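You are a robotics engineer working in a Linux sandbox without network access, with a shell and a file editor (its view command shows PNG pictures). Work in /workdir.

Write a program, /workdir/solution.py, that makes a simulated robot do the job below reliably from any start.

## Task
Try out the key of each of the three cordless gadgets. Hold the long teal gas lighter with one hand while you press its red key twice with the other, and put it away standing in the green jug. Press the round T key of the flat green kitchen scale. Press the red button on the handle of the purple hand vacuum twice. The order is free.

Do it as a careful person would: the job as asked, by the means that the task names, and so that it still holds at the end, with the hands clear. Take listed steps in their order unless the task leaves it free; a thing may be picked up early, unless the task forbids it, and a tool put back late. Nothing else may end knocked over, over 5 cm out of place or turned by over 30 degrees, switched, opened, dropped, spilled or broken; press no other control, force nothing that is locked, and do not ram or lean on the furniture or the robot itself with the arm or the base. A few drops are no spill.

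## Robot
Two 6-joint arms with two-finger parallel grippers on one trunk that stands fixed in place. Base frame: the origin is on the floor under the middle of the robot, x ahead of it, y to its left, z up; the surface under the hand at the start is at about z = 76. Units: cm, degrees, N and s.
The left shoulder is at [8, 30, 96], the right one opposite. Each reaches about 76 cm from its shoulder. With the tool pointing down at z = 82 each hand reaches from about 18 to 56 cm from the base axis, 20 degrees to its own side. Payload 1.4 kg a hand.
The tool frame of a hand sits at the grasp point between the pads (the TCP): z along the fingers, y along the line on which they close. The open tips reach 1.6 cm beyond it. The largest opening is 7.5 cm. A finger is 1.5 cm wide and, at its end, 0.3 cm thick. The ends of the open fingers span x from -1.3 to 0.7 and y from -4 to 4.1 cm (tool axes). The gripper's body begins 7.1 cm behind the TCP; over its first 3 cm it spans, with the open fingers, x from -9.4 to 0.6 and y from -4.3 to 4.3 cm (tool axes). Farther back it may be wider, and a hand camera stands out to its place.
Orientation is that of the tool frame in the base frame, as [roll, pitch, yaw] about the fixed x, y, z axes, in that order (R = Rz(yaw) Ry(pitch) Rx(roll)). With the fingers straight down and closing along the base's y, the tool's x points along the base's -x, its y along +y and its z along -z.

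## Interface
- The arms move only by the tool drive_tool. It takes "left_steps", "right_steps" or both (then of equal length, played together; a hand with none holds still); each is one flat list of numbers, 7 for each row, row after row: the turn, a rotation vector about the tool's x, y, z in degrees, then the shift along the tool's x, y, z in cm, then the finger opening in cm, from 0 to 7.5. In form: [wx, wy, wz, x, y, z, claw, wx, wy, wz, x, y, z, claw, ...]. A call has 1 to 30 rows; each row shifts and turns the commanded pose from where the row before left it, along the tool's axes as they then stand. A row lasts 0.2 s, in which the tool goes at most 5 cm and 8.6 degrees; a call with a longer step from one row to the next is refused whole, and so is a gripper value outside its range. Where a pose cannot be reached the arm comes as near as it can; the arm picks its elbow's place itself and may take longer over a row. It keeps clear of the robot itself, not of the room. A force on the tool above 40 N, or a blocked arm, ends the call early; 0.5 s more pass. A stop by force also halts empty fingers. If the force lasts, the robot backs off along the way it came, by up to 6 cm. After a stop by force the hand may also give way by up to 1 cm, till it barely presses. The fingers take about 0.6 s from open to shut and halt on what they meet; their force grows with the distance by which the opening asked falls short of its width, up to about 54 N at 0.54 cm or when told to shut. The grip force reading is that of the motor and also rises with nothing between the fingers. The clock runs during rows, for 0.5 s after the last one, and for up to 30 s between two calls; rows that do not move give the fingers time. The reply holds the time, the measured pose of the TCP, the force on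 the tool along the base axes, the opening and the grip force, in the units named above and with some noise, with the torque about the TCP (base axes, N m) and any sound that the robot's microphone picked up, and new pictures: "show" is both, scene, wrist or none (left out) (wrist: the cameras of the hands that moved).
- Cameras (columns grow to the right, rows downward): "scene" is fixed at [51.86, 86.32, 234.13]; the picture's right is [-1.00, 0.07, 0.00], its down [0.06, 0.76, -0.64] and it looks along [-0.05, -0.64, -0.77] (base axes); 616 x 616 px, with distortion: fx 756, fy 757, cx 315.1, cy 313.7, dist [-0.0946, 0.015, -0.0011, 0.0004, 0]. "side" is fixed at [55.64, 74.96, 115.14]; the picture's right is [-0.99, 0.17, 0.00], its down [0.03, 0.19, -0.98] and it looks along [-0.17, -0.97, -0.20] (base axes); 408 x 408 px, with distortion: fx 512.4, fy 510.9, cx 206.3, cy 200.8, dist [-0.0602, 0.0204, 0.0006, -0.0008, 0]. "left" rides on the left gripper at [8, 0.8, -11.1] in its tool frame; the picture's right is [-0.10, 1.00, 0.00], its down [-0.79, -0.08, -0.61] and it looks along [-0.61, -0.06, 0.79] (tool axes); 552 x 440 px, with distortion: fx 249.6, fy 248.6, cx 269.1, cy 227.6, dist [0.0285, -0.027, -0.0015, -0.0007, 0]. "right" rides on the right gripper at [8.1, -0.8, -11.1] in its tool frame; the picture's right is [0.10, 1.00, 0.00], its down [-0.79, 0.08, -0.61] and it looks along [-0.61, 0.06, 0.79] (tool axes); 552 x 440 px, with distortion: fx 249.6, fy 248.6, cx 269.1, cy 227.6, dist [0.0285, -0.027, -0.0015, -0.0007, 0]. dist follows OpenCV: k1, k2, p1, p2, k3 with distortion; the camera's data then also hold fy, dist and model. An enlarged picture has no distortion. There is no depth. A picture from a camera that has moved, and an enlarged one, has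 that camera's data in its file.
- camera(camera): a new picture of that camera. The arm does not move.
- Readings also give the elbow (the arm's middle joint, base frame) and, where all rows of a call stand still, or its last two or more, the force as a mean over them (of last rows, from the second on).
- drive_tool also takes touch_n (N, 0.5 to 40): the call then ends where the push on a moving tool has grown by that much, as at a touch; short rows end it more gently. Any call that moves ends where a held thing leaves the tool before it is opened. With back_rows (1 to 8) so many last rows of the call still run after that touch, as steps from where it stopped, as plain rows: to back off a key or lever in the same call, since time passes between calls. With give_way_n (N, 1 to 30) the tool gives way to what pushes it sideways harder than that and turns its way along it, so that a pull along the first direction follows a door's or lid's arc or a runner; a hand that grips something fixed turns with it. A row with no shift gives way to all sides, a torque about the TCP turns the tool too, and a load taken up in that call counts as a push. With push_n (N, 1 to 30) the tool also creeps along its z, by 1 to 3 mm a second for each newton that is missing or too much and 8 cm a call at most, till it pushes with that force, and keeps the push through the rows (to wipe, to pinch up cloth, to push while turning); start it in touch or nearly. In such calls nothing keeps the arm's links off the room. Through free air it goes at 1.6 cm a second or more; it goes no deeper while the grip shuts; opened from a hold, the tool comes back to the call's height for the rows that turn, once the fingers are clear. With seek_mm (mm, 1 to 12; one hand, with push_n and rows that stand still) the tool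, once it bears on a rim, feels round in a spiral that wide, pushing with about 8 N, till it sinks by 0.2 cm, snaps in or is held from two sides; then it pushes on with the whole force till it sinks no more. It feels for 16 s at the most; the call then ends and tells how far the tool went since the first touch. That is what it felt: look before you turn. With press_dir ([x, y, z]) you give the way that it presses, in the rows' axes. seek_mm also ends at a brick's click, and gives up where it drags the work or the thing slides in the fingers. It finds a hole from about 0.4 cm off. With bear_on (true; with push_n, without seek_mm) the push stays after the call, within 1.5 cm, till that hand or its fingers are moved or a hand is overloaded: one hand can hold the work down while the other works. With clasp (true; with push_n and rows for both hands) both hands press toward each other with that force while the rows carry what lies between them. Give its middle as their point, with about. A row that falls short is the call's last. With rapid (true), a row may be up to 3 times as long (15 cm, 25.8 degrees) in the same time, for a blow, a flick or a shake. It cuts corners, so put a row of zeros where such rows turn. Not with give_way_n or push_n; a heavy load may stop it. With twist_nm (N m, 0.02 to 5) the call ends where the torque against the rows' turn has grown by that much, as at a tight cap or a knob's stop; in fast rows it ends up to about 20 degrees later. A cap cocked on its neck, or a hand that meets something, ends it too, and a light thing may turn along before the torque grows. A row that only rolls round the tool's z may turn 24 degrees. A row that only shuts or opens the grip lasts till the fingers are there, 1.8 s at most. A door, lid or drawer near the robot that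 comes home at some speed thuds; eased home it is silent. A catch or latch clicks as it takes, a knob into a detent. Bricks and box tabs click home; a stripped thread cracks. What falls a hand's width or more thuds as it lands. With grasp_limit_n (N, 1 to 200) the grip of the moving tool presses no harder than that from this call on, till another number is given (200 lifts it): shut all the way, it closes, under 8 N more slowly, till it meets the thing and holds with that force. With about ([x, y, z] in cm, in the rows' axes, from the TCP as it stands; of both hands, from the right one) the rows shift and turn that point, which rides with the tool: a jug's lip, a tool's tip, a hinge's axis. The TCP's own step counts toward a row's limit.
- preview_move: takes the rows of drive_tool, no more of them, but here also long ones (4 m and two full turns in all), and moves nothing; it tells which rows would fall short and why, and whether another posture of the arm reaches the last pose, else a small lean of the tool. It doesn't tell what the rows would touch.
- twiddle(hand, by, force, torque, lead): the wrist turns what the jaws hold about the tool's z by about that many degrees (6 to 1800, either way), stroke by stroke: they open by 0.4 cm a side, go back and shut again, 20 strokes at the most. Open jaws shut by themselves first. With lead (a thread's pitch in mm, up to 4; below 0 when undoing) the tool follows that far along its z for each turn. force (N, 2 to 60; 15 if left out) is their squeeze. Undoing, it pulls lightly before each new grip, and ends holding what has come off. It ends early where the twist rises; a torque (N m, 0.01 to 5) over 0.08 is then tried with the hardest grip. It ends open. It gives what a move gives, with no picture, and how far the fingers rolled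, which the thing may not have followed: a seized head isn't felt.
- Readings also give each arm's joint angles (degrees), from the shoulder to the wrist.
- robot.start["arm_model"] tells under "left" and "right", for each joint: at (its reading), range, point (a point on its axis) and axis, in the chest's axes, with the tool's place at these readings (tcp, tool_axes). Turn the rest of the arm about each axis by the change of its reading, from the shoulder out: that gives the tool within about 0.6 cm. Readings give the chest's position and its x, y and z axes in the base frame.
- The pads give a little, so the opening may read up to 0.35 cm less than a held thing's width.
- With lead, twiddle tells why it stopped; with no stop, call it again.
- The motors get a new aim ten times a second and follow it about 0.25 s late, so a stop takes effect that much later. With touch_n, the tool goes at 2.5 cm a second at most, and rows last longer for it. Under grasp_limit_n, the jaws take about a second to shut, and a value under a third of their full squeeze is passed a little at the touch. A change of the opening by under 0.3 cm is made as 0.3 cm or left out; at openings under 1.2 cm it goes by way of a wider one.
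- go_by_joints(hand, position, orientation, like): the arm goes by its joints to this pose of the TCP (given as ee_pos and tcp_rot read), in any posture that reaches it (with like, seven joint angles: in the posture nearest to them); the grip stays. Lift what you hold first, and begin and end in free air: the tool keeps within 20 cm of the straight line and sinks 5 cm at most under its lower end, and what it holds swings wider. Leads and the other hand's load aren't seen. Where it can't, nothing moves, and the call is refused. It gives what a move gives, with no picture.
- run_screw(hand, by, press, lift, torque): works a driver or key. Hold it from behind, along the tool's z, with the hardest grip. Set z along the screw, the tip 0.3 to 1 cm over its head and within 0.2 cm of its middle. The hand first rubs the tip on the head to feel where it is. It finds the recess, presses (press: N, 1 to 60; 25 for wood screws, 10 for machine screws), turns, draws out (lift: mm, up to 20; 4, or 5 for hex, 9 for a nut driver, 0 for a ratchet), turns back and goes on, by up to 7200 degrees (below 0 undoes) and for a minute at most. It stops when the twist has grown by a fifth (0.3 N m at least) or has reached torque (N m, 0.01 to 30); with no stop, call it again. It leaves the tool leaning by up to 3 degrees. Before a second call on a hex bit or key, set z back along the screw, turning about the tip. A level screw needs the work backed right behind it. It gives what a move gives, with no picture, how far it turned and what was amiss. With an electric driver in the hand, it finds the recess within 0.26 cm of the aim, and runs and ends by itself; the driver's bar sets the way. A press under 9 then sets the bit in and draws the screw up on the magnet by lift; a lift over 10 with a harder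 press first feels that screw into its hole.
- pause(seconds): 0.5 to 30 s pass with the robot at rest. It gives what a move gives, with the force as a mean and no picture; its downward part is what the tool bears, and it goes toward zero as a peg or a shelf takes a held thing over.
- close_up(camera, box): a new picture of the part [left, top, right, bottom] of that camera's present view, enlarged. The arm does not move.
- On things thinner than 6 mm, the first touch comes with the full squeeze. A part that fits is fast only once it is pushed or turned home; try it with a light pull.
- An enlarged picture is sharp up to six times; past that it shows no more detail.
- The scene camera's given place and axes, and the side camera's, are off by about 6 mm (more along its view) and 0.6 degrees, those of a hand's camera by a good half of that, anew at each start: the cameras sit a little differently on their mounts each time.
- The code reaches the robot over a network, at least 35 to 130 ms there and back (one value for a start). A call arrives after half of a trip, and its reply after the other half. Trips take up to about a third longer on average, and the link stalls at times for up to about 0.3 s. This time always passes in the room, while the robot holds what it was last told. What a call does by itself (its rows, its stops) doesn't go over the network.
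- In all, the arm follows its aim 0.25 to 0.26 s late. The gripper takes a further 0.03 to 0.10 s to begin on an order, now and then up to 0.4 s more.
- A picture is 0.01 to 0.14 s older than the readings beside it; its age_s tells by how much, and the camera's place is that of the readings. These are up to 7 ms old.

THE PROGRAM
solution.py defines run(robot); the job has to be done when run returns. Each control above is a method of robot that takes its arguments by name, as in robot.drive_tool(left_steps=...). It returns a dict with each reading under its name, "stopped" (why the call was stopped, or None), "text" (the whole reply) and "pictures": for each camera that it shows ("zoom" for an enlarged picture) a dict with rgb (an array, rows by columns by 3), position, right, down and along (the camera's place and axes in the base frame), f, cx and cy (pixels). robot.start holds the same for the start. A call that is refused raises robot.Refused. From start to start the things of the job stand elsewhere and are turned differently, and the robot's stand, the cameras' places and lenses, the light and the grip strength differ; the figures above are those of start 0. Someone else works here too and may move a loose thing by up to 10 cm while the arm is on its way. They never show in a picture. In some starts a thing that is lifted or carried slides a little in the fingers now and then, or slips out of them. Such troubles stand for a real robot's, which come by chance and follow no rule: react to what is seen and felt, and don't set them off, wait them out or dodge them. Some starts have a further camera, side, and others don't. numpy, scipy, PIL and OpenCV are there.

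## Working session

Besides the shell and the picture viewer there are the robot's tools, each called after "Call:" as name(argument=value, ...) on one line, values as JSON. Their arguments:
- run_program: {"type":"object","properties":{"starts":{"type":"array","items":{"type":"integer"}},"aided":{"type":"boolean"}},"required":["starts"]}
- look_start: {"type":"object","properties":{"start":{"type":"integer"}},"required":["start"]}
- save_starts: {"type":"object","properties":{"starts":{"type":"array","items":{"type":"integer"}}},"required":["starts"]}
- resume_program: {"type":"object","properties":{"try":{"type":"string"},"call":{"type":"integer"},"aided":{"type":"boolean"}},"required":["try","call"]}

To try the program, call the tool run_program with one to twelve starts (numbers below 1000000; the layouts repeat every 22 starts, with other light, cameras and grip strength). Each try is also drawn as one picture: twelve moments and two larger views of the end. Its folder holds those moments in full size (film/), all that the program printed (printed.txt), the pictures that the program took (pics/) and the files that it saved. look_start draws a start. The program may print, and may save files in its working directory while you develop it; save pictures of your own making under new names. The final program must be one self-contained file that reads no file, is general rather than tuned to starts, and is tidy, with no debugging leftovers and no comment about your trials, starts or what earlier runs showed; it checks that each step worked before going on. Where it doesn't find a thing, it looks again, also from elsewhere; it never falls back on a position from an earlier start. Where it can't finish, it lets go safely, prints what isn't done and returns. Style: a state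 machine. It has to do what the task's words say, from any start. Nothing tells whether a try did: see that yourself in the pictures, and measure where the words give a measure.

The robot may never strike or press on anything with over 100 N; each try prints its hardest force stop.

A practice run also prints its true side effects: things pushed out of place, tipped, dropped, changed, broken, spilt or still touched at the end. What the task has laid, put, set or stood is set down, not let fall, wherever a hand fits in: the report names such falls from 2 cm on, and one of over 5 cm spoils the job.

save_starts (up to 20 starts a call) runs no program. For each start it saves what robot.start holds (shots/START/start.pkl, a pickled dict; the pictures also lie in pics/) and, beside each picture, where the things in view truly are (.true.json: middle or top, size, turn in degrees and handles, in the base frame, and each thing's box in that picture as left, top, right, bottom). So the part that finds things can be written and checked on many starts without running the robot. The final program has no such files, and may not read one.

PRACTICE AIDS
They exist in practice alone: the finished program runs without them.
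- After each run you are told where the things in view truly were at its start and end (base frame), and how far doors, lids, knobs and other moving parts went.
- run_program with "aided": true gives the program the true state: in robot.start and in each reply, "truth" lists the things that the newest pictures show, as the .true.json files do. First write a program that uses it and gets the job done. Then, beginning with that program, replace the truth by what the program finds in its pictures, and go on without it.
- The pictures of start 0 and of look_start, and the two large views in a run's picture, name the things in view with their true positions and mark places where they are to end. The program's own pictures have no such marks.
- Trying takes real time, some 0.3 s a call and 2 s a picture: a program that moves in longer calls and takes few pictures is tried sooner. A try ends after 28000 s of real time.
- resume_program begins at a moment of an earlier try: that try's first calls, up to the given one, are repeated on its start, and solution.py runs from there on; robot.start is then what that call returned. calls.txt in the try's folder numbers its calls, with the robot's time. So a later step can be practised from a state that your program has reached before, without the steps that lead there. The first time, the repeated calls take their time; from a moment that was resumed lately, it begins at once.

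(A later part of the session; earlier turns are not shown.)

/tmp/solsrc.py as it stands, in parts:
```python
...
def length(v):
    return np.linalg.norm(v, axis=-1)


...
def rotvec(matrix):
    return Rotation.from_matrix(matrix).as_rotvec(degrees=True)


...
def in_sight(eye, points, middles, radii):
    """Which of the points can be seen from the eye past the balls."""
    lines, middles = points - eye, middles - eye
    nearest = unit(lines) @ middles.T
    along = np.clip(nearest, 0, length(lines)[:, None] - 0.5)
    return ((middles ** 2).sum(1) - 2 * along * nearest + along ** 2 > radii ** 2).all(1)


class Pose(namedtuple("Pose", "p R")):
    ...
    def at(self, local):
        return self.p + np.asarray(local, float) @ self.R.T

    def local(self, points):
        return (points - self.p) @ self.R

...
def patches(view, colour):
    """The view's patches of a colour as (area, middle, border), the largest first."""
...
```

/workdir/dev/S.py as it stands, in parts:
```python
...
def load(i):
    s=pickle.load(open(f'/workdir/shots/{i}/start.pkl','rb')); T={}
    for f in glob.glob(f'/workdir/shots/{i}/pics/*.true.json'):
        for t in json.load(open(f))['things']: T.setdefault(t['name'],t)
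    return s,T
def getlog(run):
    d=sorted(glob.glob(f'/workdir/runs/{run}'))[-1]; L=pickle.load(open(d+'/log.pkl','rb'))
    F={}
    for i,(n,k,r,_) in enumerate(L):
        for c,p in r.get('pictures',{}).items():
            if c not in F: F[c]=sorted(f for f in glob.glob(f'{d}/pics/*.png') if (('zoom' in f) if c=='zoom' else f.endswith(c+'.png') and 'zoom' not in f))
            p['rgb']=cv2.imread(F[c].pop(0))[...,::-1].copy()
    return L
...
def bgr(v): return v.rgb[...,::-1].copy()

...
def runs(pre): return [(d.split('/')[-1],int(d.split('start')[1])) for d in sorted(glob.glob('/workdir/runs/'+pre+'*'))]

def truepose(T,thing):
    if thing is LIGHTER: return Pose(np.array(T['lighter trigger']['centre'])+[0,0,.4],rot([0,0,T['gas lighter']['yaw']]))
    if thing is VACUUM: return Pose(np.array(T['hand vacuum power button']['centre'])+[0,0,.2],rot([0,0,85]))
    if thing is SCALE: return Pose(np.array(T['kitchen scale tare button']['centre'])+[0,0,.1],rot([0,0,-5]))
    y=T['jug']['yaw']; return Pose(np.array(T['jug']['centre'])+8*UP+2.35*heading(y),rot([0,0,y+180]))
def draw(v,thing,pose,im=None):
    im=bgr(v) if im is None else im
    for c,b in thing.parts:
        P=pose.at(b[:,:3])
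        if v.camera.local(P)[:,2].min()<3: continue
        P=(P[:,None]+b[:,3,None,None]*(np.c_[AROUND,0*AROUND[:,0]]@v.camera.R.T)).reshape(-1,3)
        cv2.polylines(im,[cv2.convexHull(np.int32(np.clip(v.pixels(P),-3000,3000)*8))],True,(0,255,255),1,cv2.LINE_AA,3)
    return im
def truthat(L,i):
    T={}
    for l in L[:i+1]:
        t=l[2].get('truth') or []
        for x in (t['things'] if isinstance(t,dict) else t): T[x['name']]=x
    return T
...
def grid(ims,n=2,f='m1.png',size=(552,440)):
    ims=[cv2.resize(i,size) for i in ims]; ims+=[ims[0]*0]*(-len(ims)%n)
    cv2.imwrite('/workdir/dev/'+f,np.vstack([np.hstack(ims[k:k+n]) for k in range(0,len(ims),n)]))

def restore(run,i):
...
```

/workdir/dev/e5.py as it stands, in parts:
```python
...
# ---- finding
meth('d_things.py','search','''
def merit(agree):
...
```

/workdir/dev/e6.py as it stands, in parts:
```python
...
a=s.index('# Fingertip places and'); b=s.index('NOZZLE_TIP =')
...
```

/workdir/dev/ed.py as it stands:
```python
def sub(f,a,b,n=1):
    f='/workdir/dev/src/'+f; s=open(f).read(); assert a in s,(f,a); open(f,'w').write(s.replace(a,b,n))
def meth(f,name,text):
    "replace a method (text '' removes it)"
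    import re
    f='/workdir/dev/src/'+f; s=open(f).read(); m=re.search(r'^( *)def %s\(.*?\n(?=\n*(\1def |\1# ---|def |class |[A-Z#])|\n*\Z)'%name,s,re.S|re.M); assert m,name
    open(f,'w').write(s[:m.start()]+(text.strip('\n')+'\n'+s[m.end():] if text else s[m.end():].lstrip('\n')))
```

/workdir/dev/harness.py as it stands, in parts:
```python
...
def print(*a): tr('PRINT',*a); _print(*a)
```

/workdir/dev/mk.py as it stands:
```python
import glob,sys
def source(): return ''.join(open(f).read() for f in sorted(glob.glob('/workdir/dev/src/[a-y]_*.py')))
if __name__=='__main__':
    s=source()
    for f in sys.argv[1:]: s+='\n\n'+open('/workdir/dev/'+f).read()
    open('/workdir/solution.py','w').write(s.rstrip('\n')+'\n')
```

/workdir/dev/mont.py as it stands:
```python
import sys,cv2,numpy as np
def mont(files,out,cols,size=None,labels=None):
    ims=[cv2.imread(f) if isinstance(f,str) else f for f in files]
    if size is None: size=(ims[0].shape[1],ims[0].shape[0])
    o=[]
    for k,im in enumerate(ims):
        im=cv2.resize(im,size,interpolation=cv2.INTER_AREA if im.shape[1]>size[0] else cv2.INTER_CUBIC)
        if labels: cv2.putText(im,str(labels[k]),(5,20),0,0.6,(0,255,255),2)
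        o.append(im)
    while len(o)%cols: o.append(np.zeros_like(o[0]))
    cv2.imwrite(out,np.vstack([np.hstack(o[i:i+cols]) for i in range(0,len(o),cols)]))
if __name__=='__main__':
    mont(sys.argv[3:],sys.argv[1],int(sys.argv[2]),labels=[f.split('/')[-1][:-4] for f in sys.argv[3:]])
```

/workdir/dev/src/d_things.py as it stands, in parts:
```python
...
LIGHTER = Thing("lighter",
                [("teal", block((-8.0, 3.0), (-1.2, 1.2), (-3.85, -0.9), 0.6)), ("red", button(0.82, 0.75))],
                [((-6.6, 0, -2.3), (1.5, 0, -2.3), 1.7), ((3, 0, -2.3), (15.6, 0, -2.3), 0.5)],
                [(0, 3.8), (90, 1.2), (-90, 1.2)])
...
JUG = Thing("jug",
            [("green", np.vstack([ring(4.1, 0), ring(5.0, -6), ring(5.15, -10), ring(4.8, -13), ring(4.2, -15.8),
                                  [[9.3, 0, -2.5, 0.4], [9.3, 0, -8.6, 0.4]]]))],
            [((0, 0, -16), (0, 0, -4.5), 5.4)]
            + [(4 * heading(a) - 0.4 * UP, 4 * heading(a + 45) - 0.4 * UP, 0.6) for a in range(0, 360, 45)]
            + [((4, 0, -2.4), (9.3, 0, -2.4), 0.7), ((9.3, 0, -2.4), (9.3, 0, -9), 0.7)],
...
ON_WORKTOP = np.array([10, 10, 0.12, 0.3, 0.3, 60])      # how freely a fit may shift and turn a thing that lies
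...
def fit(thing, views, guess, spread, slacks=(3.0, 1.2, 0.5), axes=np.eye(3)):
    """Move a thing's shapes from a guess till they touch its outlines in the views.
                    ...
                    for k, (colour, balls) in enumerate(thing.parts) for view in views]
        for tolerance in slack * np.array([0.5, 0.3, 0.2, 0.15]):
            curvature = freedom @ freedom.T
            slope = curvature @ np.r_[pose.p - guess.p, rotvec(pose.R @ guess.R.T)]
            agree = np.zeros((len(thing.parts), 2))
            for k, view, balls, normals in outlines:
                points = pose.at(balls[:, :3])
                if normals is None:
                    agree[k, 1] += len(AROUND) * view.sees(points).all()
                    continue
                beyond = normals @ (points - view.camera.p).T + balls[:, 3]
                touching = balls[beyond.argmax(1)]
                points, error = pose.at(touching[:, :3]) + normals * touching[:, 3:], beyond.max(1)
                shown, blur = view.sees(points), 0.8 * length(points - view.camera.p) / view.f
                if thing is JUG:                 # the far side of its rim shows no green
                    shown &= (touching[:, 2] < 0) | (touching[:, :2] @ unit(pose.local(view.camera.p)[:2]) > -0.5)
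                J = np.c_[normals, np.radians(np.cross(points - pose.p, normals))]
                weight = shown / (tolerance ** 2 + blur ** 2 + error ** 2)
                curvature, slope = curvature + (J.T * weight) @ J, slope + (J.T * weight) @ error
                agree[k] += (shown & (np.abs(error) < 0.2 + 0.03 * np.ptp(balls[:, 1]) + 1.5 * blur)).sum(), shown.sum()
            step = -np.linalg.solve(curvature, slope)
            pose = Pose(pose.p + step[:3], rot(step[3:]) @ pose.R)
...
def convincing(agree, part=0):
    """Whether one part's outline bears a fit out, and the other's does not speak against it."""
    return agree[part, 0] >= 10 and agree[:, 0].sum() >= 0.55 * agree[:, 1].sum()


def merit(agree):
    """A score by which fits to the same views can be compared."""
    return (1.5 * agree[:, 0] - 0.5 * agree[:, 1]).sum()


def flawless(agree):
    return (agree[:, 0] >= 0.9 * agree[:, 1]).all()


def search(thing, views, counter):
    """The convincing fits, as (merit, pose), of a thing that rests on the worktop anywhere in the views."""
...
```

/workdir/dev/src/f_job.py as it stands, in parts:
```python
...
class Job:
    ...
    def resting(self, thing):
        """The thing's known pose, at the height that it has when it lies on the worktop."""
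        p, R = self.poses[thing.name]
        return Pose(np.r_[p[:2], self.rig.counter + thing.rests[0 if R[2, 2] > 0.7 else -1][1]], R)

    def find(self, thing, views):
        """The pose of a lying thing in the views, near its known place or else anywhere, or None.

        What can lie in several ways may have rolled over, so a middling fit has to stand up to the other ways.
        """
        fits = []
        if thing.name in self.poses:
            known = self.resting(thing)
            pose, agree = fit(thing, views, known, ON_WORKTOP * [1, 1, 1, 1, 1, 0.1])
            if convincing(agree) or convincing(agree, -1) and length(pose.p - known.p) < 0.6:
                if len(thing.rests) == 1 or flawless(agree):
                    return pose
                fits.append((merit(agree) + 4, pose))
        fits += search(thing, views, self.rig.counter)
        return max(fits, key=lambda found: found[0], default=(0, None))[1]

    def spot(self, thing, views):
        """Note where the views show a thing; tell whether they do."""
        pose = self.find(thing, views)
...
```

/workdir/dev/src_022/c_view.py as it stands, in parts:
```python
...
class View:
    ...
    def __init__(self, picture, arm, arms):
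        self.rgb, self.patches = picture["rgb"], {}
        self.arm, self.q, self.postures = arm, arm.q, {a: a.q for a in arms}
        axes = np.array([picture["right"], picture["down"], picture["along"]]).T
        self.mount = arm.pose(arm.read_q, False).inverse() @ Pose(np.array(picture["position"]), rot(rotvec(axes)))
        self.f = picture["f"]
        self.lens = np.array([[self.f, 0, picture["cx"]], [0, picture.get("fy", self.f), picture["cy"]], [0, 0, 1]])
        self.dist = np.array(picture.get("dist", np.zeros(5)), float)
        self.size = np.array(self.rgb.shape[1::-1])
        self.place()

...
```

```bash
cd /workdir/dev; sed -n 331,640p src/f_job.py
```

```text
            for q in () if len(arm.load) else SURVEY[arm.hand]:
                if rig.clearance(arm, q) > 1.0 and rig.route(arm, q):
                    rig.travel(arm, q)
                    views.append(rig.look(arm))
                    if self.spot(thing, views[-2:]):
                        return
            self.park(arm)
        raise Setback("the %s is not in sight" % thing.name)

    def park(self, arm):
        if np.abs(arm.parked - arm.q).max() > 3:
            self.rig.travel(arm, arm.parked)

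    def front_edge(self, y):
        """The x at which the worktop begins, at this y."""
        nearest = np.argsort(np.abs(self.worktop[:, 1] - y))[:len(self.worktop) // 3]
        return np.percentile(self.worktop[nearest, 0], 2)

    # ---- pressing keys

    def try_key(self, thing):
        """Press the key of a thing that lies on the worktop once."""
        rig = self.rig
        if thing.name not in self.poses:
            self.locate(thing)
        key = self.poses[thing.name]
        arm = min(rig.arms, key=lambda a: length(a.shoulder - key.p) - 6 * a.side)
        self.park(rig.other(arm))
        rig.set_gap(arm, 0.0)
        plan = nth(self.top_pokes(arm, key), self.variant)
        if plan is None:
            raise Setback("the %s's key is out of reach" % thing.name)
        R, q = plan
        rig.travel(arm, q)
        rig.steer(arm, fingertip_on(key, R, HOVER))
        view = rig.look(arm)
        self.confirm(thing, view)
        key = self.measure_key(thing, view)
        self.press(thing, arm, R, lambda: key)

    def top_pokes(self, arm, key):
        """Tool axes that can press a key from above, the most upright first, each with a posture over it."""
        rig, toward = self.rig, bearing(key.p - arm.shoulder)
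        for tilt, turn, roll in itertools.product(range(15, 66, 5), (0, 15, -15), (90 * arm.side, -90 * arm.side)):
            R = leaning(toward + turn, tilt, roll)
            q = rig.free_posture(arm, fingertip_on(key, R, HOVER + 3), 1.0)
            low = None if q is None else rig.free_posture(arm, fingertip_on(key, R, 0), -1.4, q)
            if low is not None and min(q[2], low[2]) > 75 - 0.7 * tilt:
                yield R, q

    def measure_key(self, thing, view):
        """The key's pose, from an enlarged picture of it."""
        pose, key = self.resting(thing), thing._replace(parts=thing.parts[1:])
        zoom = self.rig.zoom(view, body_points(key, pose), 30)
        pose, agree = fit(key, [zoom], pose, np.array([1, 1, 0.1, 0.1, 0.1, 0.1]), (1.0, 0.4))
        if not convincing(agree):
            raise Setback("the %s's key is not plain to see" % thing.name)
        return pose

    def sight_key(self, view):
        """By how much the presser's own camera sees the held lighter's key off its supposed place."""
        supposed = self.carried()
        zoom = self.rig.zoom(view, supposed.at([[3, 0, -2], [-2, 0, -1]]), 25)
        pose, agree = fit(LIGHTER, [view, zoom], supposed, np.array([0.4, 0.4, 0.4, 2, 2, 2]), (2.0, 1.0, 0.5))
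        if agree[1, 0] < 20:
            raise Setback("the lighter's key is not plain to see")
        return pose.p - supposed.p

    def press(self, thing, arm, R, key, brace=None):
        """Press a key once from over it. key() tells its pose; brace is the arm that holds the thing."""
        rig, heard, force = self.rig, self.rig.clicks, self.forces[thing.name]
        try:
            rig.steer(arm, fingertip_on(key(), R, 1.5))
            for _ in range(3):
                if length(self.tip_offset(arm, key()) - [0, 0, 1]) > 0.3:
                    rig.step(arm, self.tip_over(arm, key(), 1.0), 0.15)
            on_key = rig.clicks > heard or self.push(arm, key, force, brace)
            rig.steer(arm, fingertip_on(key(), R, HOVER + 2))
        finally:
            self.presses[thing.name] -= rig.clicks - heard
        if rig.clicks == heard:
            self.forces[thing.name] = min(force + FIRMER * on_key, FIRMEST)
            raise Setback("the %s's key %s" % (thing.name, "did not click at %d N" % force if on_key else "was missed"))

    def tip_offset(self, arm, key):
        """Where the fingertip is in the key's axes."""
        return key.local(arm.pose().at(finger_edge(key, arm.pose().R)))

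    def tip_over(self, arm, key, height):
        """A near posture that has the fingertip so high over the key's middle."""
        tip = key.at(self.tip_offset(arm, key))
        return arm.q + arm.turn_for(tip, key.at([0, 0, height]) - tip)

    def push(self, arm, key, force, brace):
        """Go down on a key, wind the soft joints up for the force and lift off; tell whether the tip stayed on it.

        Touch and push are one stroke: a fingertip that lingers on a light key trembles and clicks it twice.
        """
        place, normal = key().p, key().R[:, 2]
        slack, per_newton = {arm: arm.aim_for(self.tip_over(arm, key(), -0.5))}, {arm: arm.windup(place, -normal)}
        if brace is not None:
            slack[brace], per_newton[brace] = brace.aim, brace.windup(place, normal)
        kept, lift = min(force, LONGEST_LEAD / arm.give(arm.q, key())), arm.turn_for(place, 3.0 * normal)
        self.rig.stroke({a: slack[a] + np.outer([0, force / 2, force], per_newton[a]) for a in slack},
                        {a: slack[a] + kept * per_newton[a] for a in slack}, 1 + int((force - kept) / 2))
        offset = self.tip_offset(arm, key())
        self.rig.drive({a: [slack[a], slack[a] + lift * (a is arm)] for a in slack}, 0.4)
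        return offset[2] > -2.0 and length(offset[:2]) < 1.2

    # ---- handling the lighter

    def hold(self, held):
        """Note how the lighter lies in the holder's fingers, or with None that it is let go."""
        self.held = held
        self.holder.load = NO_LOAD if held is None else np.c_[held.at(LIGHTER_BALLS[:, :3]), LIGHTER_BALLS[:, 3]]
        self.rig.obstacles.pop("lighter", None)

    def carried(self):
        return self.holder.pose() @ self.held

    def check_hold(self, side_view=None):
        """See how the lighter lies in the fingers now. A view from the side tells best how it has pivoted."""
        view, tool, fits = self.rig.look(self.holder), self.holder.pose(), []
        if self.holder.gap < SHUT:
            raise Setback("the lighter slipped out")
        for roll, pivot in itertools.product((0, 90, -90), (0, 20, -20, 40, -40)):
            guess = tool.nudged([0, 0, 0, 0, pivot, 0]) @ rolled(self.held, roll)
            pose, agree = fit(LIGHTER, [view], guess, IN_HAND, axes=tool.R)
            if convincing(agree) or convincing(agree, 1):
                fits.append((merit(agree) + 4 * (roll == pivot == 0), pose))
                if flawless(agree):
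                    break
        self.hold_seen = bool(fits)
        if not fits:
            raise Setback("the held lighter is not plain to see")
        pose = max(fits, key=lambda found: found[0])[1]
        if side_view is not None:
            seen, agree = fit(LIGHTER, [side_view], pose, IN_HAND * [2, 5, 2, 0.5, 1, 0.5], axes=tool.R)
            if convincing(agree):
                pose = fit(LIGHTER, [view], Pose(pose.p, seen.R), IN_HAND * [1, 1, 1, 1, 0.1, 1], axes=tool.R)[0]
        self.hold(tool.inverse() @ pose)

    def grip_pose(self, lighter, grip, height):
        along = heading(bearing(lighter.R[:, 0]))
        slant = np.copysign(grip.slant, np.cross(lighter.p - self.holder.shoulder, along)[2])
        axes = frame(rot(-slant * along) @ UP, along)
        R = axes @ frame(rot([0, -grip.lean, 0]) @ -UP, np.array([grip.side, 0.0, 0.0]))
        middle = np.r_[lighter.at([-grip.back, 0, -2.3])[:2], self.rig.counter + 1.5]
        shy = 0.65 + grip.slant * (grip_width(lighter, grip) + grip.play) / 160      # keeps the lower finger up
        return Pose(middle + shy * axes[:, 2] + height * UP, R)

    def takings(self, lighter, grips, margin=1.2):
        """Those of the grips that the holder can make, each with a posture over it."""
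        rig, arm = self.rig, self.holder
        for grip in grips:
            if lighter.R[2, 2] < 0.7 and abs(grip.back) < 2:         # a pad would bear on the key
                continue
            low, high = (self.grip_pose(lighter, grip, height) for height in (0, 6))
            with supposing(arm, load=NO_LOAD, asked_gap=grip_width(lighter, grip) + grip.play):
                q = rig.free_posture(arm, low, ignore=["lighter"], margin=margin)
                q = None if q is None else rig.free_posture(arm, high, 0.0, q, margin=margin)
            if q is not None:
                yield grip, q

    def plan_taking(self):
        """The handiest grip that the lighter's neighbours leave room for, and a posture over it."""
        handy, awkward = WORKING_GRIPS + SHIFTING_GRIPS, NOZZLE_GRIPS + NARROW_GRIPS
        wishes = (handy, 1.2), (handy, 0.5), (awkward, 1.0), (awkward, 0.3), (awkward, -0.4)
        plan = nth((plan for wish in wishes for plan in self.takings(self.poses["lighter"], *wish)), 3 * self.variant)
        if plan is None:
            raise Setback("no way to take the lighter")
        return plan

    def places(self):
        """Poses in which the held lighter could lie along the front of the worktop, the nearest first."""
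        now, places = self.carried(), []
        roll, height = min(LIGHTER.rests, key=lambda rest: (self.held.R @ rot([-rest[0], 0, 0]))[2, 2])
        for y in range(-48, -5, 2):
            edge = self.front_edge(y)
            for inward, yaw in itertools.product((3, 5, 7, 9), range(-110, 120, 15)):
                R = rot([0, 0, yaw]) @ rot([roll, 0, 0])
                lighter = Pose(np.array([edge + inward, y, self.rig.counter + height]), R)
                if min(lighter.at(NOZZLE_TIP)[0], lighter.at([-5, 0, -2.3])[0] - 2) > edge:
                    places.append(lighter)
        return sorted(places, key=lambda p: length(p.p - now.p) + 0.15 * length(rotvec(p.R @ now.R.T)))

    def plan_laying(self, wishes):
        """Where to lay the lighter, and a posture over that place.

        Each wish lists grips, of which one has to be possible there; the first wish that can be met counts.
        """
        rig, arm, reachable = self.rig, self.holder, []
        for lighter in self.places():
            goal = lighter @ self.held.inverse()
            q = rig.free_posture(arm, goal.shifted(0.8 * UP), 0.0)
            q = None if q is None else rig.free_posture(arm, goal.shifted(4 * UP), 1.0, q)
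            if q is not None:
                reachable.append((lighter, q))
        for grips, (lighter, q) in itertools.product(wishes, reachable):
            nearby = (lighter.shifted(error) for error in ([1, 0, 0], [0, -1, 0], [0, 1, 0]))
            if (not grips or all(any(self.takings(pose, grips)) for pose in nearby)) and rig.route(arm, q):
                return lighter, q
        raise Setback("no place to lay the lighter")

    def lay_down(self, wishes):
        rig, arm = self.rig, self.holder
        self.park(self.presser)
        lighter, q = self.plan_laying(wishes)
        goal = lighter @ self.held.inverse()
        rig.travel(arm, q, 0.5)
        if self.hold_seen:
            self.check_hold()
        goal = goal.shifted(lighter.at([-2.5, 0, -2.3]) - (goal @ self.held).at([-2.5, 0, -2.3]))
        for height in (2.0, 0.8, 0.0):
            rig.steer(arm, goal.shifted(height * UP))
        self.hold(None)
        rig.set_gap(arm, arm.gap + 2.3)
        self.remember(LIGHTER, lighter)
        rig.steer(arm, goal.shifted(4 * UP))

    def meetings(self):
        """Ways to press the held lighter's key: the holder's posture, then what side_pokes gives."""
        for shown, room in self.showings():
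            with supposing(self.holder, q=shown):
                pokes = sorted(self.side_pokes(room), key=lambda poke: self.presser.give(poke[1], self.carried()))
            with supposing(self.presser, q=self.presser.parked):
                possible = pokes and (shown is self.holder.q or self.rig.route(self.holder, shown))
            if possible:
                yield shown, *nth(pokes, self.variant)

    def side_pokes(self, room):
        """The presser's ways to the held lighter's key: its tool axes in the lighter's, and a posture over it."""
        lighter = self.carried()
        for lean, around, side in itertools.product((45, 50, 55), (0, 20, -20), (1, -1)):
            poke = rot([0, 0, around]) @ frame(rot([0, lean, 0]) @ -UP, np.array([0.0, side, 0.0]))
            over, on = (fingertip_on(lighter, lighter.R @ poke, height) for height in (HOVER + 2, 0))
            q = self.rig.free_posture(self.presser, over, 0.3)
            low = None if q is None else self.presser.solve(on, q, margin=8)
            if low is not None and low[2] > 45 and self.hand_room(low) >= room:
                yield poke, q

    def showings(self):
        """Postures that hold the lighter out to the presser, the best first, each with the room to keep.

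        The arms are stiffest when its key is turned halfway toward the robot.
        """
        rig, holder = self.rig, self.holder
        if length(self.presser.pose().p - self.carried().p) < 12:
            yield holder.q, 0.7
        y = 0.4 * holder.shoulder[1]
        for rolls, room in itertools.product(((50, 35), (20, 65, 5), (80, -15, -30, -45)), (1.8, 1.0)):
            for roll, inward, yaw in itertools.product(rolls, (7, 5, 3), (80, 95, 65, 110, 45)):
                place = np.array([self.front_edge(y) + inward, y, rig.counter + 8.5])
                lighter = Pose(place, rot([0, 0, yaw]) @ rot([-roll, 0, 0]))
                q = rig.free_posture(holder, lighter @ self.held.inverse(), 1.0, ignore=["arm"])
                if q is not None and q[2] > 45 and holder.give(q, lighter) < 0.8:
                    yield q, room

    def hand_room(self, q):
        """The room between the holder, its load aside, and the presser at posture q."""
        (a, ra), (b, rb) = self.presser.balls(q), self.holder.balls(self.holder.q, False)
        return (length(a[:, None] - b) - ra[:, None] - rb).min()

    def stowing_pose(self, plan, depth):
        """The tool pose that has the nozzle's tip so deep in the jug, through the middle of its mouth."""
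        toward, lean = plan
        lean = min(np.radians(lean), np.arctan2(2.2, max(depth, 1e-3)))
        down = heading(toward) * np.sin(lean) - UP * np.cos(lean)
        fingers = self.held.R[2] * [0, 1, 1]
        R = frame(down, heading(toward)) @ frame([1, 0, 0], fingers).T
        return Pose(self.poses["jug"].p + down * depth / np.cos(lean) - R @ NOZZLE_TIP, R) @ self.held.inverse()

    def plan_stowing(self):
        """The bearing and lean with which the lighter can enter the jug, and a posture over it."""
        rig, arm = self.rig, self.holder
        toward = bearing(self.poses["jug"].p - arm.shoulder)
        for lean, turn in itertools.product((8, 16, 24, 32, 40, 0), (0, 15, -15, 30, -30, 45, -45)):
            plan = toward + turn, lean
            entry = q = rig.free_posture(arm, self.stowing_pose(plan, -4), 0.5, ignore=["arm"])
            with supposing(arm, load=NO_LOAD):
                for depth in (0, 5, 10, JUG_DEPTH):
                    q = None if q is None else rig.free_posture(arm, self.stowing_pose(plan, depth), -1.0, q, ignore=["arm"])
            if q is not None:
                return plan, entry
        raise Setback("no way to put the lighter into the jug")

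    def watch_stowing(self):
        """Check that the jug is still where it was, and see how the lighter lies in the fingers.

        The watching camera looks from low down, so it tells little about the jug's distance.
        """
        rig, jug = self.rig, self.poses["jug"]
        view = rig.look(self.presser)
        seen = self.find(JUG, [rig.zoom(view, body_points(JUG, jug), 20)]) or self.find(JUG, [view])
        if seen is not None:
            along, across, _ = np.abs((seen.p - jug.p) @ frame(UP, jug.p - view.camera.p))
            if max(along / 3.2, across / 1.3) < 0.8 + 0.2 * self.tries[self.stow]:
                return self.check_hold(rig.zoom(view, body_points(LIGHTER, self.carried()), 20))
            self.remember(JUG, seen)
        rig.retreat(self.holder)
        self.park(self.presser)
        self.locate(JUG)
        raise Setback("the jug is not where it was")


def run(robot):
    Job(robot).run()
```

```bash
cd /workdir/dev; cat harness.py; cat mkscen.py; cat scen.py; cat S.py; cat brief.py; cat ed.py
```

```text
import pickle, time, traceback
np.set_printoptions(precision=2, suppress=True, linewidth=200)
LOG=[]; TR=[]
def tr(*a): TR.append('[%d] '%(len(LOG)-1)+' '.join(str(x) for x in a))
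def strip(r):
    r=dict(r)
    if 'pictures' in r: r['pictures']={k:{a:b for a,b in p.items() if a!='rgb'} for k,p in r['pictures'].items()}
    return r
TRUTH={}
def see(r):
    t=r.get('truth') or []; t=t['things'] if isinstance(t,dict) else t
    for x in t: TRUTH[x['name']]=x
class Spy:
    def __init__(s,r): s.r=r; s.start=r.start; s.Refused=r.Refused; LOG.append(('start',{},strip(r.start),None)); see(r.start); s.rig=None
    def __getattr__(s,n):
        f=getattr(s.r,n)
        def g(**k):
            r=f(**k); LOG.append((n,k,strip(r),None)); see(r); s.last=r
            ex=[l for l in r['text'].split('\n') if n=='drive_tool' and l and not l.startswith(('time','left_','right_','chest','left joints','right joints','stops so far'))]
            if ex or r.get('stopped'): tr('  !',r.get('stopped'),ex)
            return r
        return g
_run=run
def run(robot):
    try: _run(Spy(robot))
    except BaseException: tr(traceback.format_exc()); print(traceback.format_exc()[-600:])
    finally:
        pickle.dump(LOG,open('log.pkl','wb')); pickle.dump(SNAP,open('snap.pkl','wb')); open('trace.txt','w').write('\n'.join(TR)+'\n')

# ---- traces
def _truth(name):
    T=TRUTH
    try:
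        if name=='lighter': t=T['lighter trigger']; return np.array(t['centre'])-np.array(t['axis'])*(0.4+t['now']), (T['gas lighter']['yaw'],T['gas lighter']['tilt'])
        if name=='vacuum': return np.array(T['hand vacuum power button']['centre'])+[0,0,.2], T['hand vacuum']['yaw']+180
        if name=='scale': return np.array(T['kitchen scale tare button']['centre'])+[0,0,.1], T['kitchen scale']['yaw']+90
        if name=='jug': y=T['jug']['yaw']; return np.array(T['jug']['centre'])+8*UP+2.35*heading(y), (y+360)%360-180
    except KeyError: pass
    return None,None
def _cmp(name,pose):
    p,y=_truth(name)
    return '%s %s yaw %.0f up %s'%(name,pose.p,bearing(pose.R[:,0]),pose.R[:,2])+('' if p is None else ' | err %s true %s'%(pose.p-p,y))
def _wrap(cls,name,before=None,after=None):
    if not hasattr(cls,name): return
    f=getattr(cls,name)
    def g(s,*a,**k):
        if before: before(s,*a,**k)
        r=f(s,*a,**k)
        if after: after(s,r,*a,**k)
        return r
    g.__name__=name; setattr(cls,name,g)
def _now(): return next(l[2]['time'] for l in LOG[::-1] if 'time' in l[2])
SNAP={}
def _snap(s):
    s.rig.dbg=None
    SNAP[len(LOG)-1]=dict(arms=[{k:getattr(a,k) for k in 'offset shift mount q read_q aim gap asked_gap load'.split()} for a in s.rig.arms],counter=s.rig.counter,worktop=s.worktop,poses={k:tuple(v) for k,v in s.poses.items()},held=s.held and tuple(s.held),obstacles=dict(s.rig.obstacles))
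for _n in 'seek survey try_vacuum try_scale pick_up shift try_lighter stow recover finish verify'.split():
    _wrap(Job,_n,before=lambda s,_n=_n: (_snap(s),tr('== %s t=%.0f'%(_n,_now()))))
_wrap(Job,'remember',after=lambda s,r,th,pose: tr('  at',_cmp(th.name,pose)))
_wrap(Job,'measure_key',after=lambda s,r,th,*a: tr('  key',_cmp(th.name,r)))
_wrap(Job,'check_hold',after=lambda s,r,*a,**k: tr('  hold',s.held.p,rotvec(s.held.R@rot([180,0,0])),'gap',s.holder.gap,_cmp('lighter',s.carried())))
_wrap(Job,'sight_key',after=lambda s,r,*a: tr('  sight',r))
_wrap(Job,'push',before=lambda s,arm,key,F,b: tr('   push',F,'give %.2f'%arm.give(arm.q,key()),b and ('%.2f'%b.give(b.q,key()),arm.q.round(),b.q.round())))
_wrap(Job,'plan_taking',after=lambda s,r: tr('  grip',r[0]))
_wrap(Job,'press',before=lambda s,th,arm,R,key,*a: setattr(s.rig,'dbg',(arm,key)),after=lambda s,*a: setattr(s.rig,'dbg',None))
def _dbg(s,r,*a,**k):
    if getattr(s,'dbg',None):
        arm,key=s.dbg; L=LOG[-1][2]
        tr('    off',(arm.pose().p-fingertip_on(key(),arm.pose().R,0).p)@key().R,'F',L[arm.hand+'_contact_force'],'clicks',s.clicks,'now',[TRUTH[n]['now'] for n in ('hand vacuum power button','kitchen scale tare button','lighter trigger') if n in TRUTH])
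_wrap(Rig,'play',after=_dbg)
_fit=fit
def fit(thing,views,*a,**k):
    r=_fit(thing,views,*a,**k)
    import sys
    if sys._getframe(1).f_code.co_name!='search': tr('    fit',thing.name,len(views),r[1].astype(int).tolist())
    return r
_print=print
def print(*a): tr('PRINT',*a); _print(*a)
"python3 mkscen.py 3:nozzle 5:drop+ ... : test build that plays a scenario, told apart by the layout"
from S import *
import os
d={}
for a in sys.argv[1:]:
    n,k=a.split(':'); T=load(int(n)%22)[1]; d[k+' '+n]=T['gas lighter']['centre'][:2]
open('scen_.py','w').write('SCEN=%r\n'%d+open('scen.py').read()); os.system('python3 mk.py harness.py scen_.py')
_init=Job.__init__
def init(s,robot):
    _init(s,robot); s.presses['vacuum']=s.presses['scale']=0
    p=np.array(TRUTH['gas lighter']['centre'][:2]); s.scen=min(SCEN,key=lambda k:length(p-SCEN[k])).split()[0]; tr('scenario',s.scen); s.played=False
Job.__init__=init
_pt=Job.plan_taking
def plan_taking(s):
    if s.scen.startswith('nozzle') and not s.played:
        G={'nozzle':[Grip(-40,0,1,-6.5),Grip(-30,0,1,-6.5),Grip(-15,0,1,-6.5),Grip(0,0,1,-6.5)],'nozzle2':[Grip(0,10,-1,-8.5),Grip(-15,10,1,-8.5)]}[s.scen]+NOZZLE_GRIPS
        r=nth(s.takings(s.poses['lighter'],G,0.5),3*s.variant); tr('  grip',r[0]); return r
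    return _pt(s)
Job.plan_taking=plan_taking
_wrap(Job,'lay_down',before=lambda s,*a: s.scen.startswith('nozzle') and setattr(s,'played',True))
_tl=Job.try_lighter
def try_lighter(s):
    if s.scen.startswith('drop') and not s.played:
        s.played=True; H=s.holder; r=s.rig; sg=1 if s.scen=='drop+' else -1
        for h,roll,yaw,y in itertools.product((4.5,5.5,6.5,8),(80,75,70,65,60),(80,95,65,110),(-22,-28,-16)):
            l=Pose(np.array([s.front_edge(y)+8,y,r.counter+h]),rot([0,0,-sg*yaw])@rot([sg*roll,0,0])); q=r.free_posture(H,l@s.held.inverse(),0.3)
            if q is not None and r.route(H,q): break
        tr('drop',h,roll,yaw,y); r.travel(H,q,0.5); r.set_gap(H,5.0); r.step(H,H.q-8*SHOULDER); r.set_gap(H,0.0)
        raise Setback('dropped for the test')
    return _tl(s)
Job.try_lighter=try_lighter
def _jug(s):
    if s.scen.startswith('jug') and not s.played:
        s.played=True; s.remember(JUG,s.poses['jug'].shifted({'jugx':np.array([-6.,3,0]),'jugy':np.array([1.,6,0])}[s.scen])); s.presses['lighter']=0
_wrap(Job,'stow',before=_jug)
_wrap(Job,'pick_up',before=lambda s: s.scen.startswith('jug') and s.presses.update(lighter=0))
import sys,pickle,glob,json,time
sys.path.insert(0,'/workdir/dev')
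import mk
open('/tmp/solsrc.py','w').write(mk.source())
__name__,_n="S",__name__
exec(compile(mk.source(),'/tmp/solsrc.py','exec'))
from mont import mont
np.set_printoptions(precision=2, suppress=True, linewidth=200)
def load(i):
    s=pickle.load(open(f'/workdir/shots/{i}/start.pkl','rb')); T={}
    for f in glob.glob(f'/workdir/shots/{i}/pics/*.true.json'):
        for t in json.load(open(f))['things']: T.setdefault(t['name'],t)
    return s,T
def getlog(run):
    d=sorted(glob.glob(f'/workdir/runs/{run}'))[-1]; L=pickle.load(open(d+'/log.pkl','rb'))
    F={}
    for i,(n,k,r,_) in enumerate(L):
        for c,p in r.get('pictures',{}).items():
            if c not in F: F[c]=sorted(f for f in glob.glob(f'{d}/pics/*.png') if (('zoom' in f) if c=='zoom' else f.endswith(c+'.png') and 'zoom' not in f))
            p['rgb']=cv2.imread(F[c].pop(0))[...,::-1].copy()
    return L
class Replay:
    class Refused(Exception): pass
    def __init__(s,L): s.L=L; s.start=L[0][2]; s.i=0
    def __getattr__(s,n):
        def g(**k):
            s.i+=1
            if s.i>=len(s.L) or s.L[s.i][0]!=n: raise KeyboardInterrupt('replay diverged at %d'%s.i)
            return s.L[s.i][2]
        return g
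def viewsof(L,arms,upto=None):
    V={}; q={}
    for i,(n,k,r,_) in enumerate(L[:upto]):
        for a in arms:
            a.note(r)
        for c,p in r.get('pictures',{}).items():
            h=k['camera'] if c=='zoom' else c
            if h in HANDS and i: a=arms[HANDS.index(h)]; V[i]=View(p,a,arms)
    return V
def bgr(v): return v.rgb[...,::-1].copy()

def calibrated(run):
    "log, arms, views, counter; cached"
    import os
    L=getlog(run); arms=[Arm(L[0][2],h) for h in HANDS]; V=viewsof(L,arms); f='/tmp/cal_%s.pkl'%run
    if not os.path.exists(f): z=calibrate(arms,list(V.values())[:12]); pickle.dump((z,[(a.offset,a.mount,a.shift) for a in arms]),open(f,'wb'))
    z,c=pickle.load(open(f,'rb'))
    for a,x in zip(arms,c): a.offset,a.mount,a.shift=x
    for v in V.values(): v.place()
    return L,arms,V,np.median(z[:,2])
def runs(pre): return [(d.split('/')[-1],int(d.split('start')[1])) for d in sorted(glob.glob('/workdir/runs/'+pre+'*'))]

def truepose(T,thing):
    if thing is LIGHTER: return Pose(np.array(T['lighter trigger']['centre'])+[0,0,.4],rot([0,0,T['gas lighter']['yaw']]))
    if thing is VACUUM: return Pose(np.array(T['hand vacuum power button']['centre'])+[0,0,.2],rot([0,0,85]))
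    if thing is SCALE: return Pose(np.array(T['kitchen scale tare button']['centre'])+[0,0,.1],rot([0,0,-5]))
    y=T['jug']['yaw']; return Pose(np.array(T['jug']['centre'])+8*UP+2.35*heading(y),rot([0,0,y+180]))
def draw(v,thing,pose,im=None):
    im=bgr(v) if im is None else im
    for c,b in thing.parts:
        P=pose.at(b[:,:3])
        if v.camera.local(P)[:,2].min()<3: continue
        P=(P[:,None]+b[:,3,None,None]*(np.c_[AROUND,0*AROUND[:,0]]@v.camera.R.T)).reshape(-1,3)
        cv2.polylines(im,[cv2.convexHull(np.int32(np.clip(v.pixels(P),-3000,3000)*8))],True,(0,255,255),1,cv2.LINE_AA,3)
    return im
def truthat(L,i):
    T={}
    for l in L[:i+1]:
        t=l[2].get('truth') or []
        for x in (t['things'] if isinstance(t,dict) else t): T[x['name']]=x
    return T
def truelighter(T):
    t=T['lighter trigger']; up=-np.array(t['axis']); g=T['gas lighter']; x=np.array(g['centre'])-t['centre']; x=x-(x@up)*up
    return Pose(np.array(t['centre'])+(.4+t['now'])*up,frame(up,x if abs(up[2])<.5 else heading(g['yaw'])))
def grid(ims,n=2,f='m1.png',size=(552,440)):
    ims=[cv2.resize(i,size) for i in ims]; ims+=[ims[0]*0]*(-len(ims)%n)
    cv2.imwrite('/workdir/dev/'+f,np.vstack([np.hstack(ims[k:k+n]) for k in range(0,len(ims),n)]))

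def restore(run,i):
    "a Job in the state that the run had at or before call i, and its log"
    L=getlog(run); SN=pickle.load(open(f'/workdir/runs/{run}/snap.pkl','rb')); s=SN[max(k for k in SN if k<=i)]
    j=Job(Replay(L)); r=j.rig; r.counter=s['counter']; r.obstacles=s['obstacles']; j.worktop=s['worktop']; j.poses={k:Pose(*v) for k,v in s['poses'].items()}; j.held=s['held'] and Pose(*s['held'])
    for a,d in zip(r.arms,s['arms']): a.__dict__.update(d)
    V=viewsof(L,r.arms)
    for a,d in zip(r.arms,s['arms']): a.__dict__.update(d)
    return j,L,V
import sys,glob,re
for d in sorted(sum([glob.glob('/workdir/runs/'+a+'*') for a in sys.argv[1:]],[])):
    print('##',d.split('/')[-1]); o=[]
    L=open(d+'/trace.txt').read().split('\n')
    for k,l in enumerate(L):
        if '== ' in l: o.append(l.split('== ')[1].replace(' t=','@'))
        elif 'PRINT' in l or 'Error' in l: o.append('\n  '+l[:170]+'\n')
        elif '  ! ' in l and 'heard: click' not in l: o.append('\n  '+l[:200]+'\n')
        elif 'heard: click' in l: o.append('*')
    print(*o)
def sub(f,a,b,n=1):
    f='/workdir/dev/src/'+f; s=open(f).read(); assert a in s,(f,a); open(f,'w').write(s.replace(a,b,n))
def meth(f,name,text):
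    "replace a method (text '' removes it)"
    import re
    f='/workdir/dev/src/'+f; s=open(f).read(); m=re.search(r'^( *)def %s\(.*?\n(?=\n*(\1def |\1# ---|def |class |[A-Z#])|\n*\Z)'%name,s,re.S|re.M); assert m,name
    open(f,'w').write(s[:m.start()]+(text.strip('\n')+'\n'+s[m.end():] if text else s[m.end():].lstrip('\n')))
```

```bash
cd /workdir/dev; cp -r src src_025; cat > e8.py <<'EOF'
from ed import *
sub('c_view.py','''        self.rgb, self.patches = picture["rgb"], {}
        self.arm, self.q, self.postures = arm, arm.q, {a: a.q for a in arms}
''','''        self.rgb, self.patches = picture["rgb"], {}
        self.arm, self.q, self.postures = arm, arm.q, {a: a.q for a in arms}
        self.loads = np.vstack([np.c_[a.pose().at(a.load[:, :3]), a.load[:, 3]] for a in arms])
''')
meth('c_view.py','sees','''
    def sees(self, points, carried=False):
        """Which of the points lie in the picture, with no arm before them, nor a load that they are no part of."""
        pixels = self.pixels(points)
        shown = ((pixels > 3) & (pixels < self.size - 4)).all(1) & (self.camera.local(points)[:, 2] > 3)
        if len(self.loads) and not carried:
            shown &= in_sight(self.camera.p, points, self.loads[:, :3], self.loads[:, 3] + 0.3)
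        return shown & in_sight(self.camera.p, points, *self.in_the_way)
''')
sub('d_things.py','view.sees(points).all()','view.sees(points, thing is LIGHTER).all()')
sub('d_things.py','shown, blur = view.sees(points), 0.8','shown, blur = view.sees(points, thing is LIGHTER), 0.8')
meth('f_job.py','find','''
    def find(self, thing, views):
        """The pose of a lying thing in the views, near its known place or else anywhere, or None.

        The jug and the lighter have much the same outline in other poses, so a middling fit has to stand up to those.
        """
        fits = []
        if thing.name in self.poses:
            known = self.resting(thing)
            pose, agree = fit(thing, views, known, ON_WORKTOP * [1, 1, 1, 1, 1, 0.1])
            moved = length(pose.p - known.p)
            if convincing(agree) or convincing(agree, -1) and moved < 0.6:
                if flawless(agree) or moved < 1.5 and thing.name in ("vacuum", "scale"):
                    return pose
                fits.append((merit(agree) + 4, pose))
        fits += search(thing, views, self.rig.counter)
        return max(fits, key=lambda found: found[0], default=(0, None))[1]
''')
EOF
python3 e8.py; cat > t36.py <<'EOF'
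# every jug look of earlier runs: old find vs new find
from S import *
import re
for run,_ in sum([runs(a) for a in sys.argv[1:]],[]):
    T=open('/workdir/runs/%s/trace.txt'%run).read().split('\n')
    idx=sorted({int(re.match(r'\[(\d+)\]',l).group(1)) for l in T if 'fit jug' in l}); out=[]
    L=getlog(run); SN=pickle.load(open(f'/workdir/runs/{run}/snap.pkl','rb'))
    for i in idx:
        if i<31: continue
        j,L,V=restore(run,i)
        if i not in V: continue
        v=V[i]
        v.loads=np.vstack([np.c_[a.pose(v.postures[a]).at(a.load[:,:3]),a.load[:,3]] for a in j.rig.arms])
        tp=truepose(truthat(L,i),JUG)
        known=j.resting(JUG); p0,ag=fit(JUG,[v],known,ON_WORKTOP*[1,1,1,1,1,.1]); p=j.find(JUG,[v])
        f=lambda p: None if p is None else '(%.1f %.1f %d)'%(*(p.p-tp.p)[:2],rotvec(p.R@tp.R.T)[2])
        out.append('%d%s %s%s'%(i,v.arm.hand[0],ag.astype(int)[0],f(p0))+('' if p is not None and length(p.p-p0.p)<1e-6 else ' => %s'%f(p)))
    print(run,*out,sep='  ')
EOF
export OMP_NUM_THREADS=1 OPENBLAS_NUM_THREADS=1; (timeout 550 python3 t36.py 025 024 023 > /tmp/a.txt 2>&1 &) ; timeout 550 python3 t36.py 022 021 > /tmp/b.txt 2>&1; sleep 20; cat /tmp/a.txt /tmp/b.txt
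```

```text
025_start41  38r [19 19](-0.3 -0.4 3)  62r [19 19](-0.3 -0.2 1)  93r [19 19](-0.4 -0.4 2)  150l [16 17](0.4 -0.2 2)  157l [10 17](-0.5 1.8 2) => (0.4 -0.2 31)  168l [ 9 17](-0.4 1.8 2) => (0.4 -0.0 31)
025_start43  35r [15 15](-0.2 -0.3 -1)  60l [12 12](0.2 -0.3 -3)  64r [15 15](-0.3 -0.3 -2)  72l [16 16](0.4 -0.2 0)  79l [16 16](0.4 -0.2 0)  90l [16 16](0.4 -0.2 0)
025_start44  36r [15 21](-0.0 -0.1 10)  65r [10 10](-0.2 -0.4 6)  90l [ 8 20](-1.9 5.8 0) => (-0.5 0.6 -120)  95r [6 6](0.5 -5.5 -119) => None  103l [3 7](1.3 -4.2 -126) => None  108r [ 6 12](0.6 -4.4 -115) => (-0.1 -0.0 2)  116l [3 8](0.2 -1.9 -124) => None  121r [11 13](-0.1 -4.7 -115) => (-0.1 -0.0 2)  129l [3 7](0.1 -2.0 -123) => None  134r [10 12](-0.1 -4.7 -114)  142l [2 6](-3.5 2.0 -120) => (3.0 -8.1 178)  149l [2 6](-3.3 1.8 -120) => None  155r [ 9 12](-0.1 -4.8 -115) => (-0.1 -0.0 2)  163l [4 6](-0.2 0.8 -119) => None  168r [ 9 12](-0.2 -4.8 -115) => (-0.1 -0.0 2)
025_start49  35r [17 17](-0.7 -0.5 3)  104l [19 19](-0.5 -0.7 1)  111l [19 19](-0.4 -0.5 0)  122l [19 19](-0.5 -0.6 1)
025_start55  35r [18 18](-0.5 -0.0 3)  65r [18 18](-0.4 -0.1 3)  97r [18 18](-0.5 -0.1 3)  126r [18 18](-0.5 -0.0 3)  188l [19 19](-0.2 -0.4 1)  195l [19 19](-0.2 -0.4 1)  206l [19 19](-0.2 -0.4 1)
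024_start17  36r [14 20](-0.2 0.3 7)  61r [15 21](-0.2 0.3 8)  120l [14 20](0.1 -0.1 2) => (0.2 -0.2 1)  127l [14 20](0.1 -0.1 1) => (0.2 -0.1 1)  138l [16 20](-0.4 0.9 2) => (0.1 -0.2 1)
024_start3  35r [15 15](0.9 -0.2 0)  56r [15 15](0.7 -0.0 0)  79r [15 15](0.7 -0.1 0)  104r [16 16](0.1 0.1 1)  127r [13 14](0.7 0.4 3)  148r [13 14](0.7 0.4 3)  171r [13 14](0.7 0.4 3)  194r [13 14](0.6 0.4 3)  216r [13 14](0.7 0.4 3)  232r [13 14](0.7 0.4 3)
024_start5  35r [17 17](-0.6 -0.4 3)  62r [17 17](-0.6 -0.5 3)  92r [17 17](-0.5 -0.4 4)  152l [19 19](-0.4 -0.2 1)  159l [19 19](-0.4 -0.2 1)  170l [19 19](-0.3 -0.2 1)
024_start9  35r [15 15](0.0 -0.3 -1)  65r [14 14](0.0 -0.3 -1)  127l [14 17](-0.3 1.6 -3)  134l [17 17](0.4 0.4 0)  145l [14 17](-0.3 1.5 -3)
023_start15  73r [14 14](-0.0 0.1 0)  131l [16 16](-0.1 -0.6 -1)  138l [16 16](-0.1 -0.5 -1)  149l [16 16](-0.0 -0.5 -1)
023_start37  72r [14 14](-0.0 -0.2 0)  127l [16 16](0.2 -0.3 0)  134l [16 16](0.2 -0.3 0)  145l [16 16](0.2 -0.3 0)
023_start40  71r [17 17](-0.4 0.3 -2)  86r [17 17](-0.3 0.4 -3)  95r [17 17](-0.4 0.3 -3)  104r [17 17](-0.4 0.3 -3)  113r [17 17](-0.4 0.3 -3)  122r [17 17](-0.4 0.3 -2)  131r [17 17](-0.3 0.3 -2)  140r [17 17](-0.3 0.4 -3)  149r [17 17](-0.3 0.3 -3)  158r [17 17](-0.3 0.3 -2)
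023_start41
022_start14  72r [18 18](-0.4 0.0 3)  101r [18 18](-0.4 -0.0 2)  162l [19 20](0.0 -0.8 5)  169l [19 20](0.1 -0.8 4)  180l [18 20](0.0 -0.9 6)
022_start15  71r [15 15](-0.5 0.0 -3)  101r [16 16](-0.1 -0.0 -1)  126r [16 16](-0.1 -0.0 -1)  208l [14 14](0.0 -0.5 2)  218l [14 14](-0.0 -0.5 1)  228l [14 14](-0.1 -0.6 1)  238l [16 16](-0.0 -0.6 0)  248l [16 16](0.0 -0.5 0)  258l [16 16](-0.0 -0.6 0)
022_start16  68r [ 8 15](0.3 -0.6 158) => (-0.1 -0.3 8)  98r [16 20](-0.1 -0.4 8)  152l [19 19](0.3 -0.6 0)  159l [19 19](0.4 -0.5 0)  170l [19 19](0.3 -0.5 0)
022_start17  72r [14 20](-0.2 0.2 6)  126l [15 20](0.2 -0.1 2) => (0.2 -0.2 1)  133l [20 20](0.3 -0.3 2)  144l [20 20](0.3 -0.3 2)
022_start18  71r [17 17](-0.2 -0.1 -3)  103r [17 17](-0.2 -0.1 -2)  162l [ 8 16](-0.1 1.3 1) => (0.5 -0.8 -1)  169l [16 17](0.5 -0.8 -1)  180l [16 17](0.5 -0.8 -1)
022_start19  68r [19 19](-0.3 -0.0 1)  84r [19 19](-0.3 -0.0 2)  142l [16 17](0.1 -0.7 3)  149l [16 16](0.1 -0.6 2)  160l [16 16](0.2 -0.7 2)
022_start21  71r [15 15](0.0 -0.1 0)  127l [16 16](-0.1 -0.2 0)  134l [16 16](-0.1 -0.2 0)  145l [16 16](-0.0 -0.2 0)
021_start10  71r [16 16](-0.3 -0.3 -2)  133l [16 16](-0.4 0.3 -3)  140l [16 16](-0.4 0.4 -4)  151l [16 16](-0.4 0.4 -3)
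021_start11  73r [18 18](-0.4 -0.1 3)  102r [18 18](-0.4 -0.1 2)  158l [19 19](-0.5 -0.2 1)  165l [19 19](-0.4 -0.2 1)  176l [19 19](-0.4 -0.3 1)
021_start12  72r [15 15](-0.2 -0.0 3)  130l [20 20](0.5 -0.5 0)  137l [20 20](0.6 -0.5 0)  148l [20 20](0.6 -0.4 0)
021_start13  72r [14 14](-0.1 -0.2 -1)  129l [16 16](0.3 -0.4 1)  136l [16 16](0.2 -0.4 1)  147l [16 16](0.3 -0.4 1)
021_start7  71r [19 21](-0.2 -0.1 -6)  128l [19 19](-0.1 0.2 -5)  135l [18 18](-0.0 0.2 -5)  146l [18 18](-0.1 0.2 -5)
021_start8  71r [14 14](-0.0 -0.1 0)  128l [18 18](-0.0 -0.1 4)  135l [18 18](-0.0 -0.1 4)  146l [18 18](-0.0 -0.1 4)
021_start9  71r [15 15](0.0 -0.1 -1)  100r [14 14](0.0 -0.2 -1)  160l [17 17](0.1 0.3 0)  167l [17 17](0.1 0.3 0)  178l [17 17](0.1 0.4 0)
```

```bash
cd /workdir/dev; cat > t37.py <<'EOF'
from S import *
run='025_start44'; ims=[]
for i in (90,95,134):
    j,L,V=restore(run,i); v=V[i]
    v.loads=np.vstack([np.c_[a.pose(v.postures[a]).at(a.load[:,:3]),a.load[:,3]] for a in j.rig.arms])
    tp=truepose(truthat(L,i),JUG)
    print(i,'truth',fit(JUG,[v],tp,ON_WORKTOP*[1,1,1,1,1,.1])[1],[(m,(p.p-tp.p).round(1)[:2].tolist(),round(rotvec(p.R@tp.R.T)[2])) for m,p in sorted(search(JUG,[v],j.rig.counter),key=lambda f:-f[0])])
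    im=bgr(v)
    for a,c,b in patches(v,'green')[:4]: cv2.polylines(im,[b.reshape(-1,1,2)],True,(255,0,255),1)
    for b in v.loads:
        if v.camera.local(b[:3])[2]>2: cv2.circle(im,tuple(np.int32(v.pixels(b[:3])).tolist()),int(b[3]*v.f/v.camera.local(b[:3])[2]),(0,0,255),1)
    ims.append(draw(v,JUG,tp,im))
grid(ims,3,size=(500,400))
EOF
export OMP_NUM_THREADS=1 OPENBLAS_NUM_THREADS=1; python3 t37.py
```

```text
90 truth [[19. 20.]] [(np.float64(15.5), [-0.5, 0.6], -121), (np.float64(15.5), [-0.8, 0.7], 63), (np.float64(15.5), [-0.8, 0.7], 63), (np.float64(13.0), [-0.6, 0.6], -167), (np.float64(12.5), [-0.8, 0.7], 67), (np.float64(12.5), [-0.5, 0.6], -118), (np.float64(9.5), [-0.5, 0.6], -53), (np.float64(9.0), [-0.4, 0.5], -59)]
95 truth [[5. 6.]] []
134 truth [[15. 15.]] []
```

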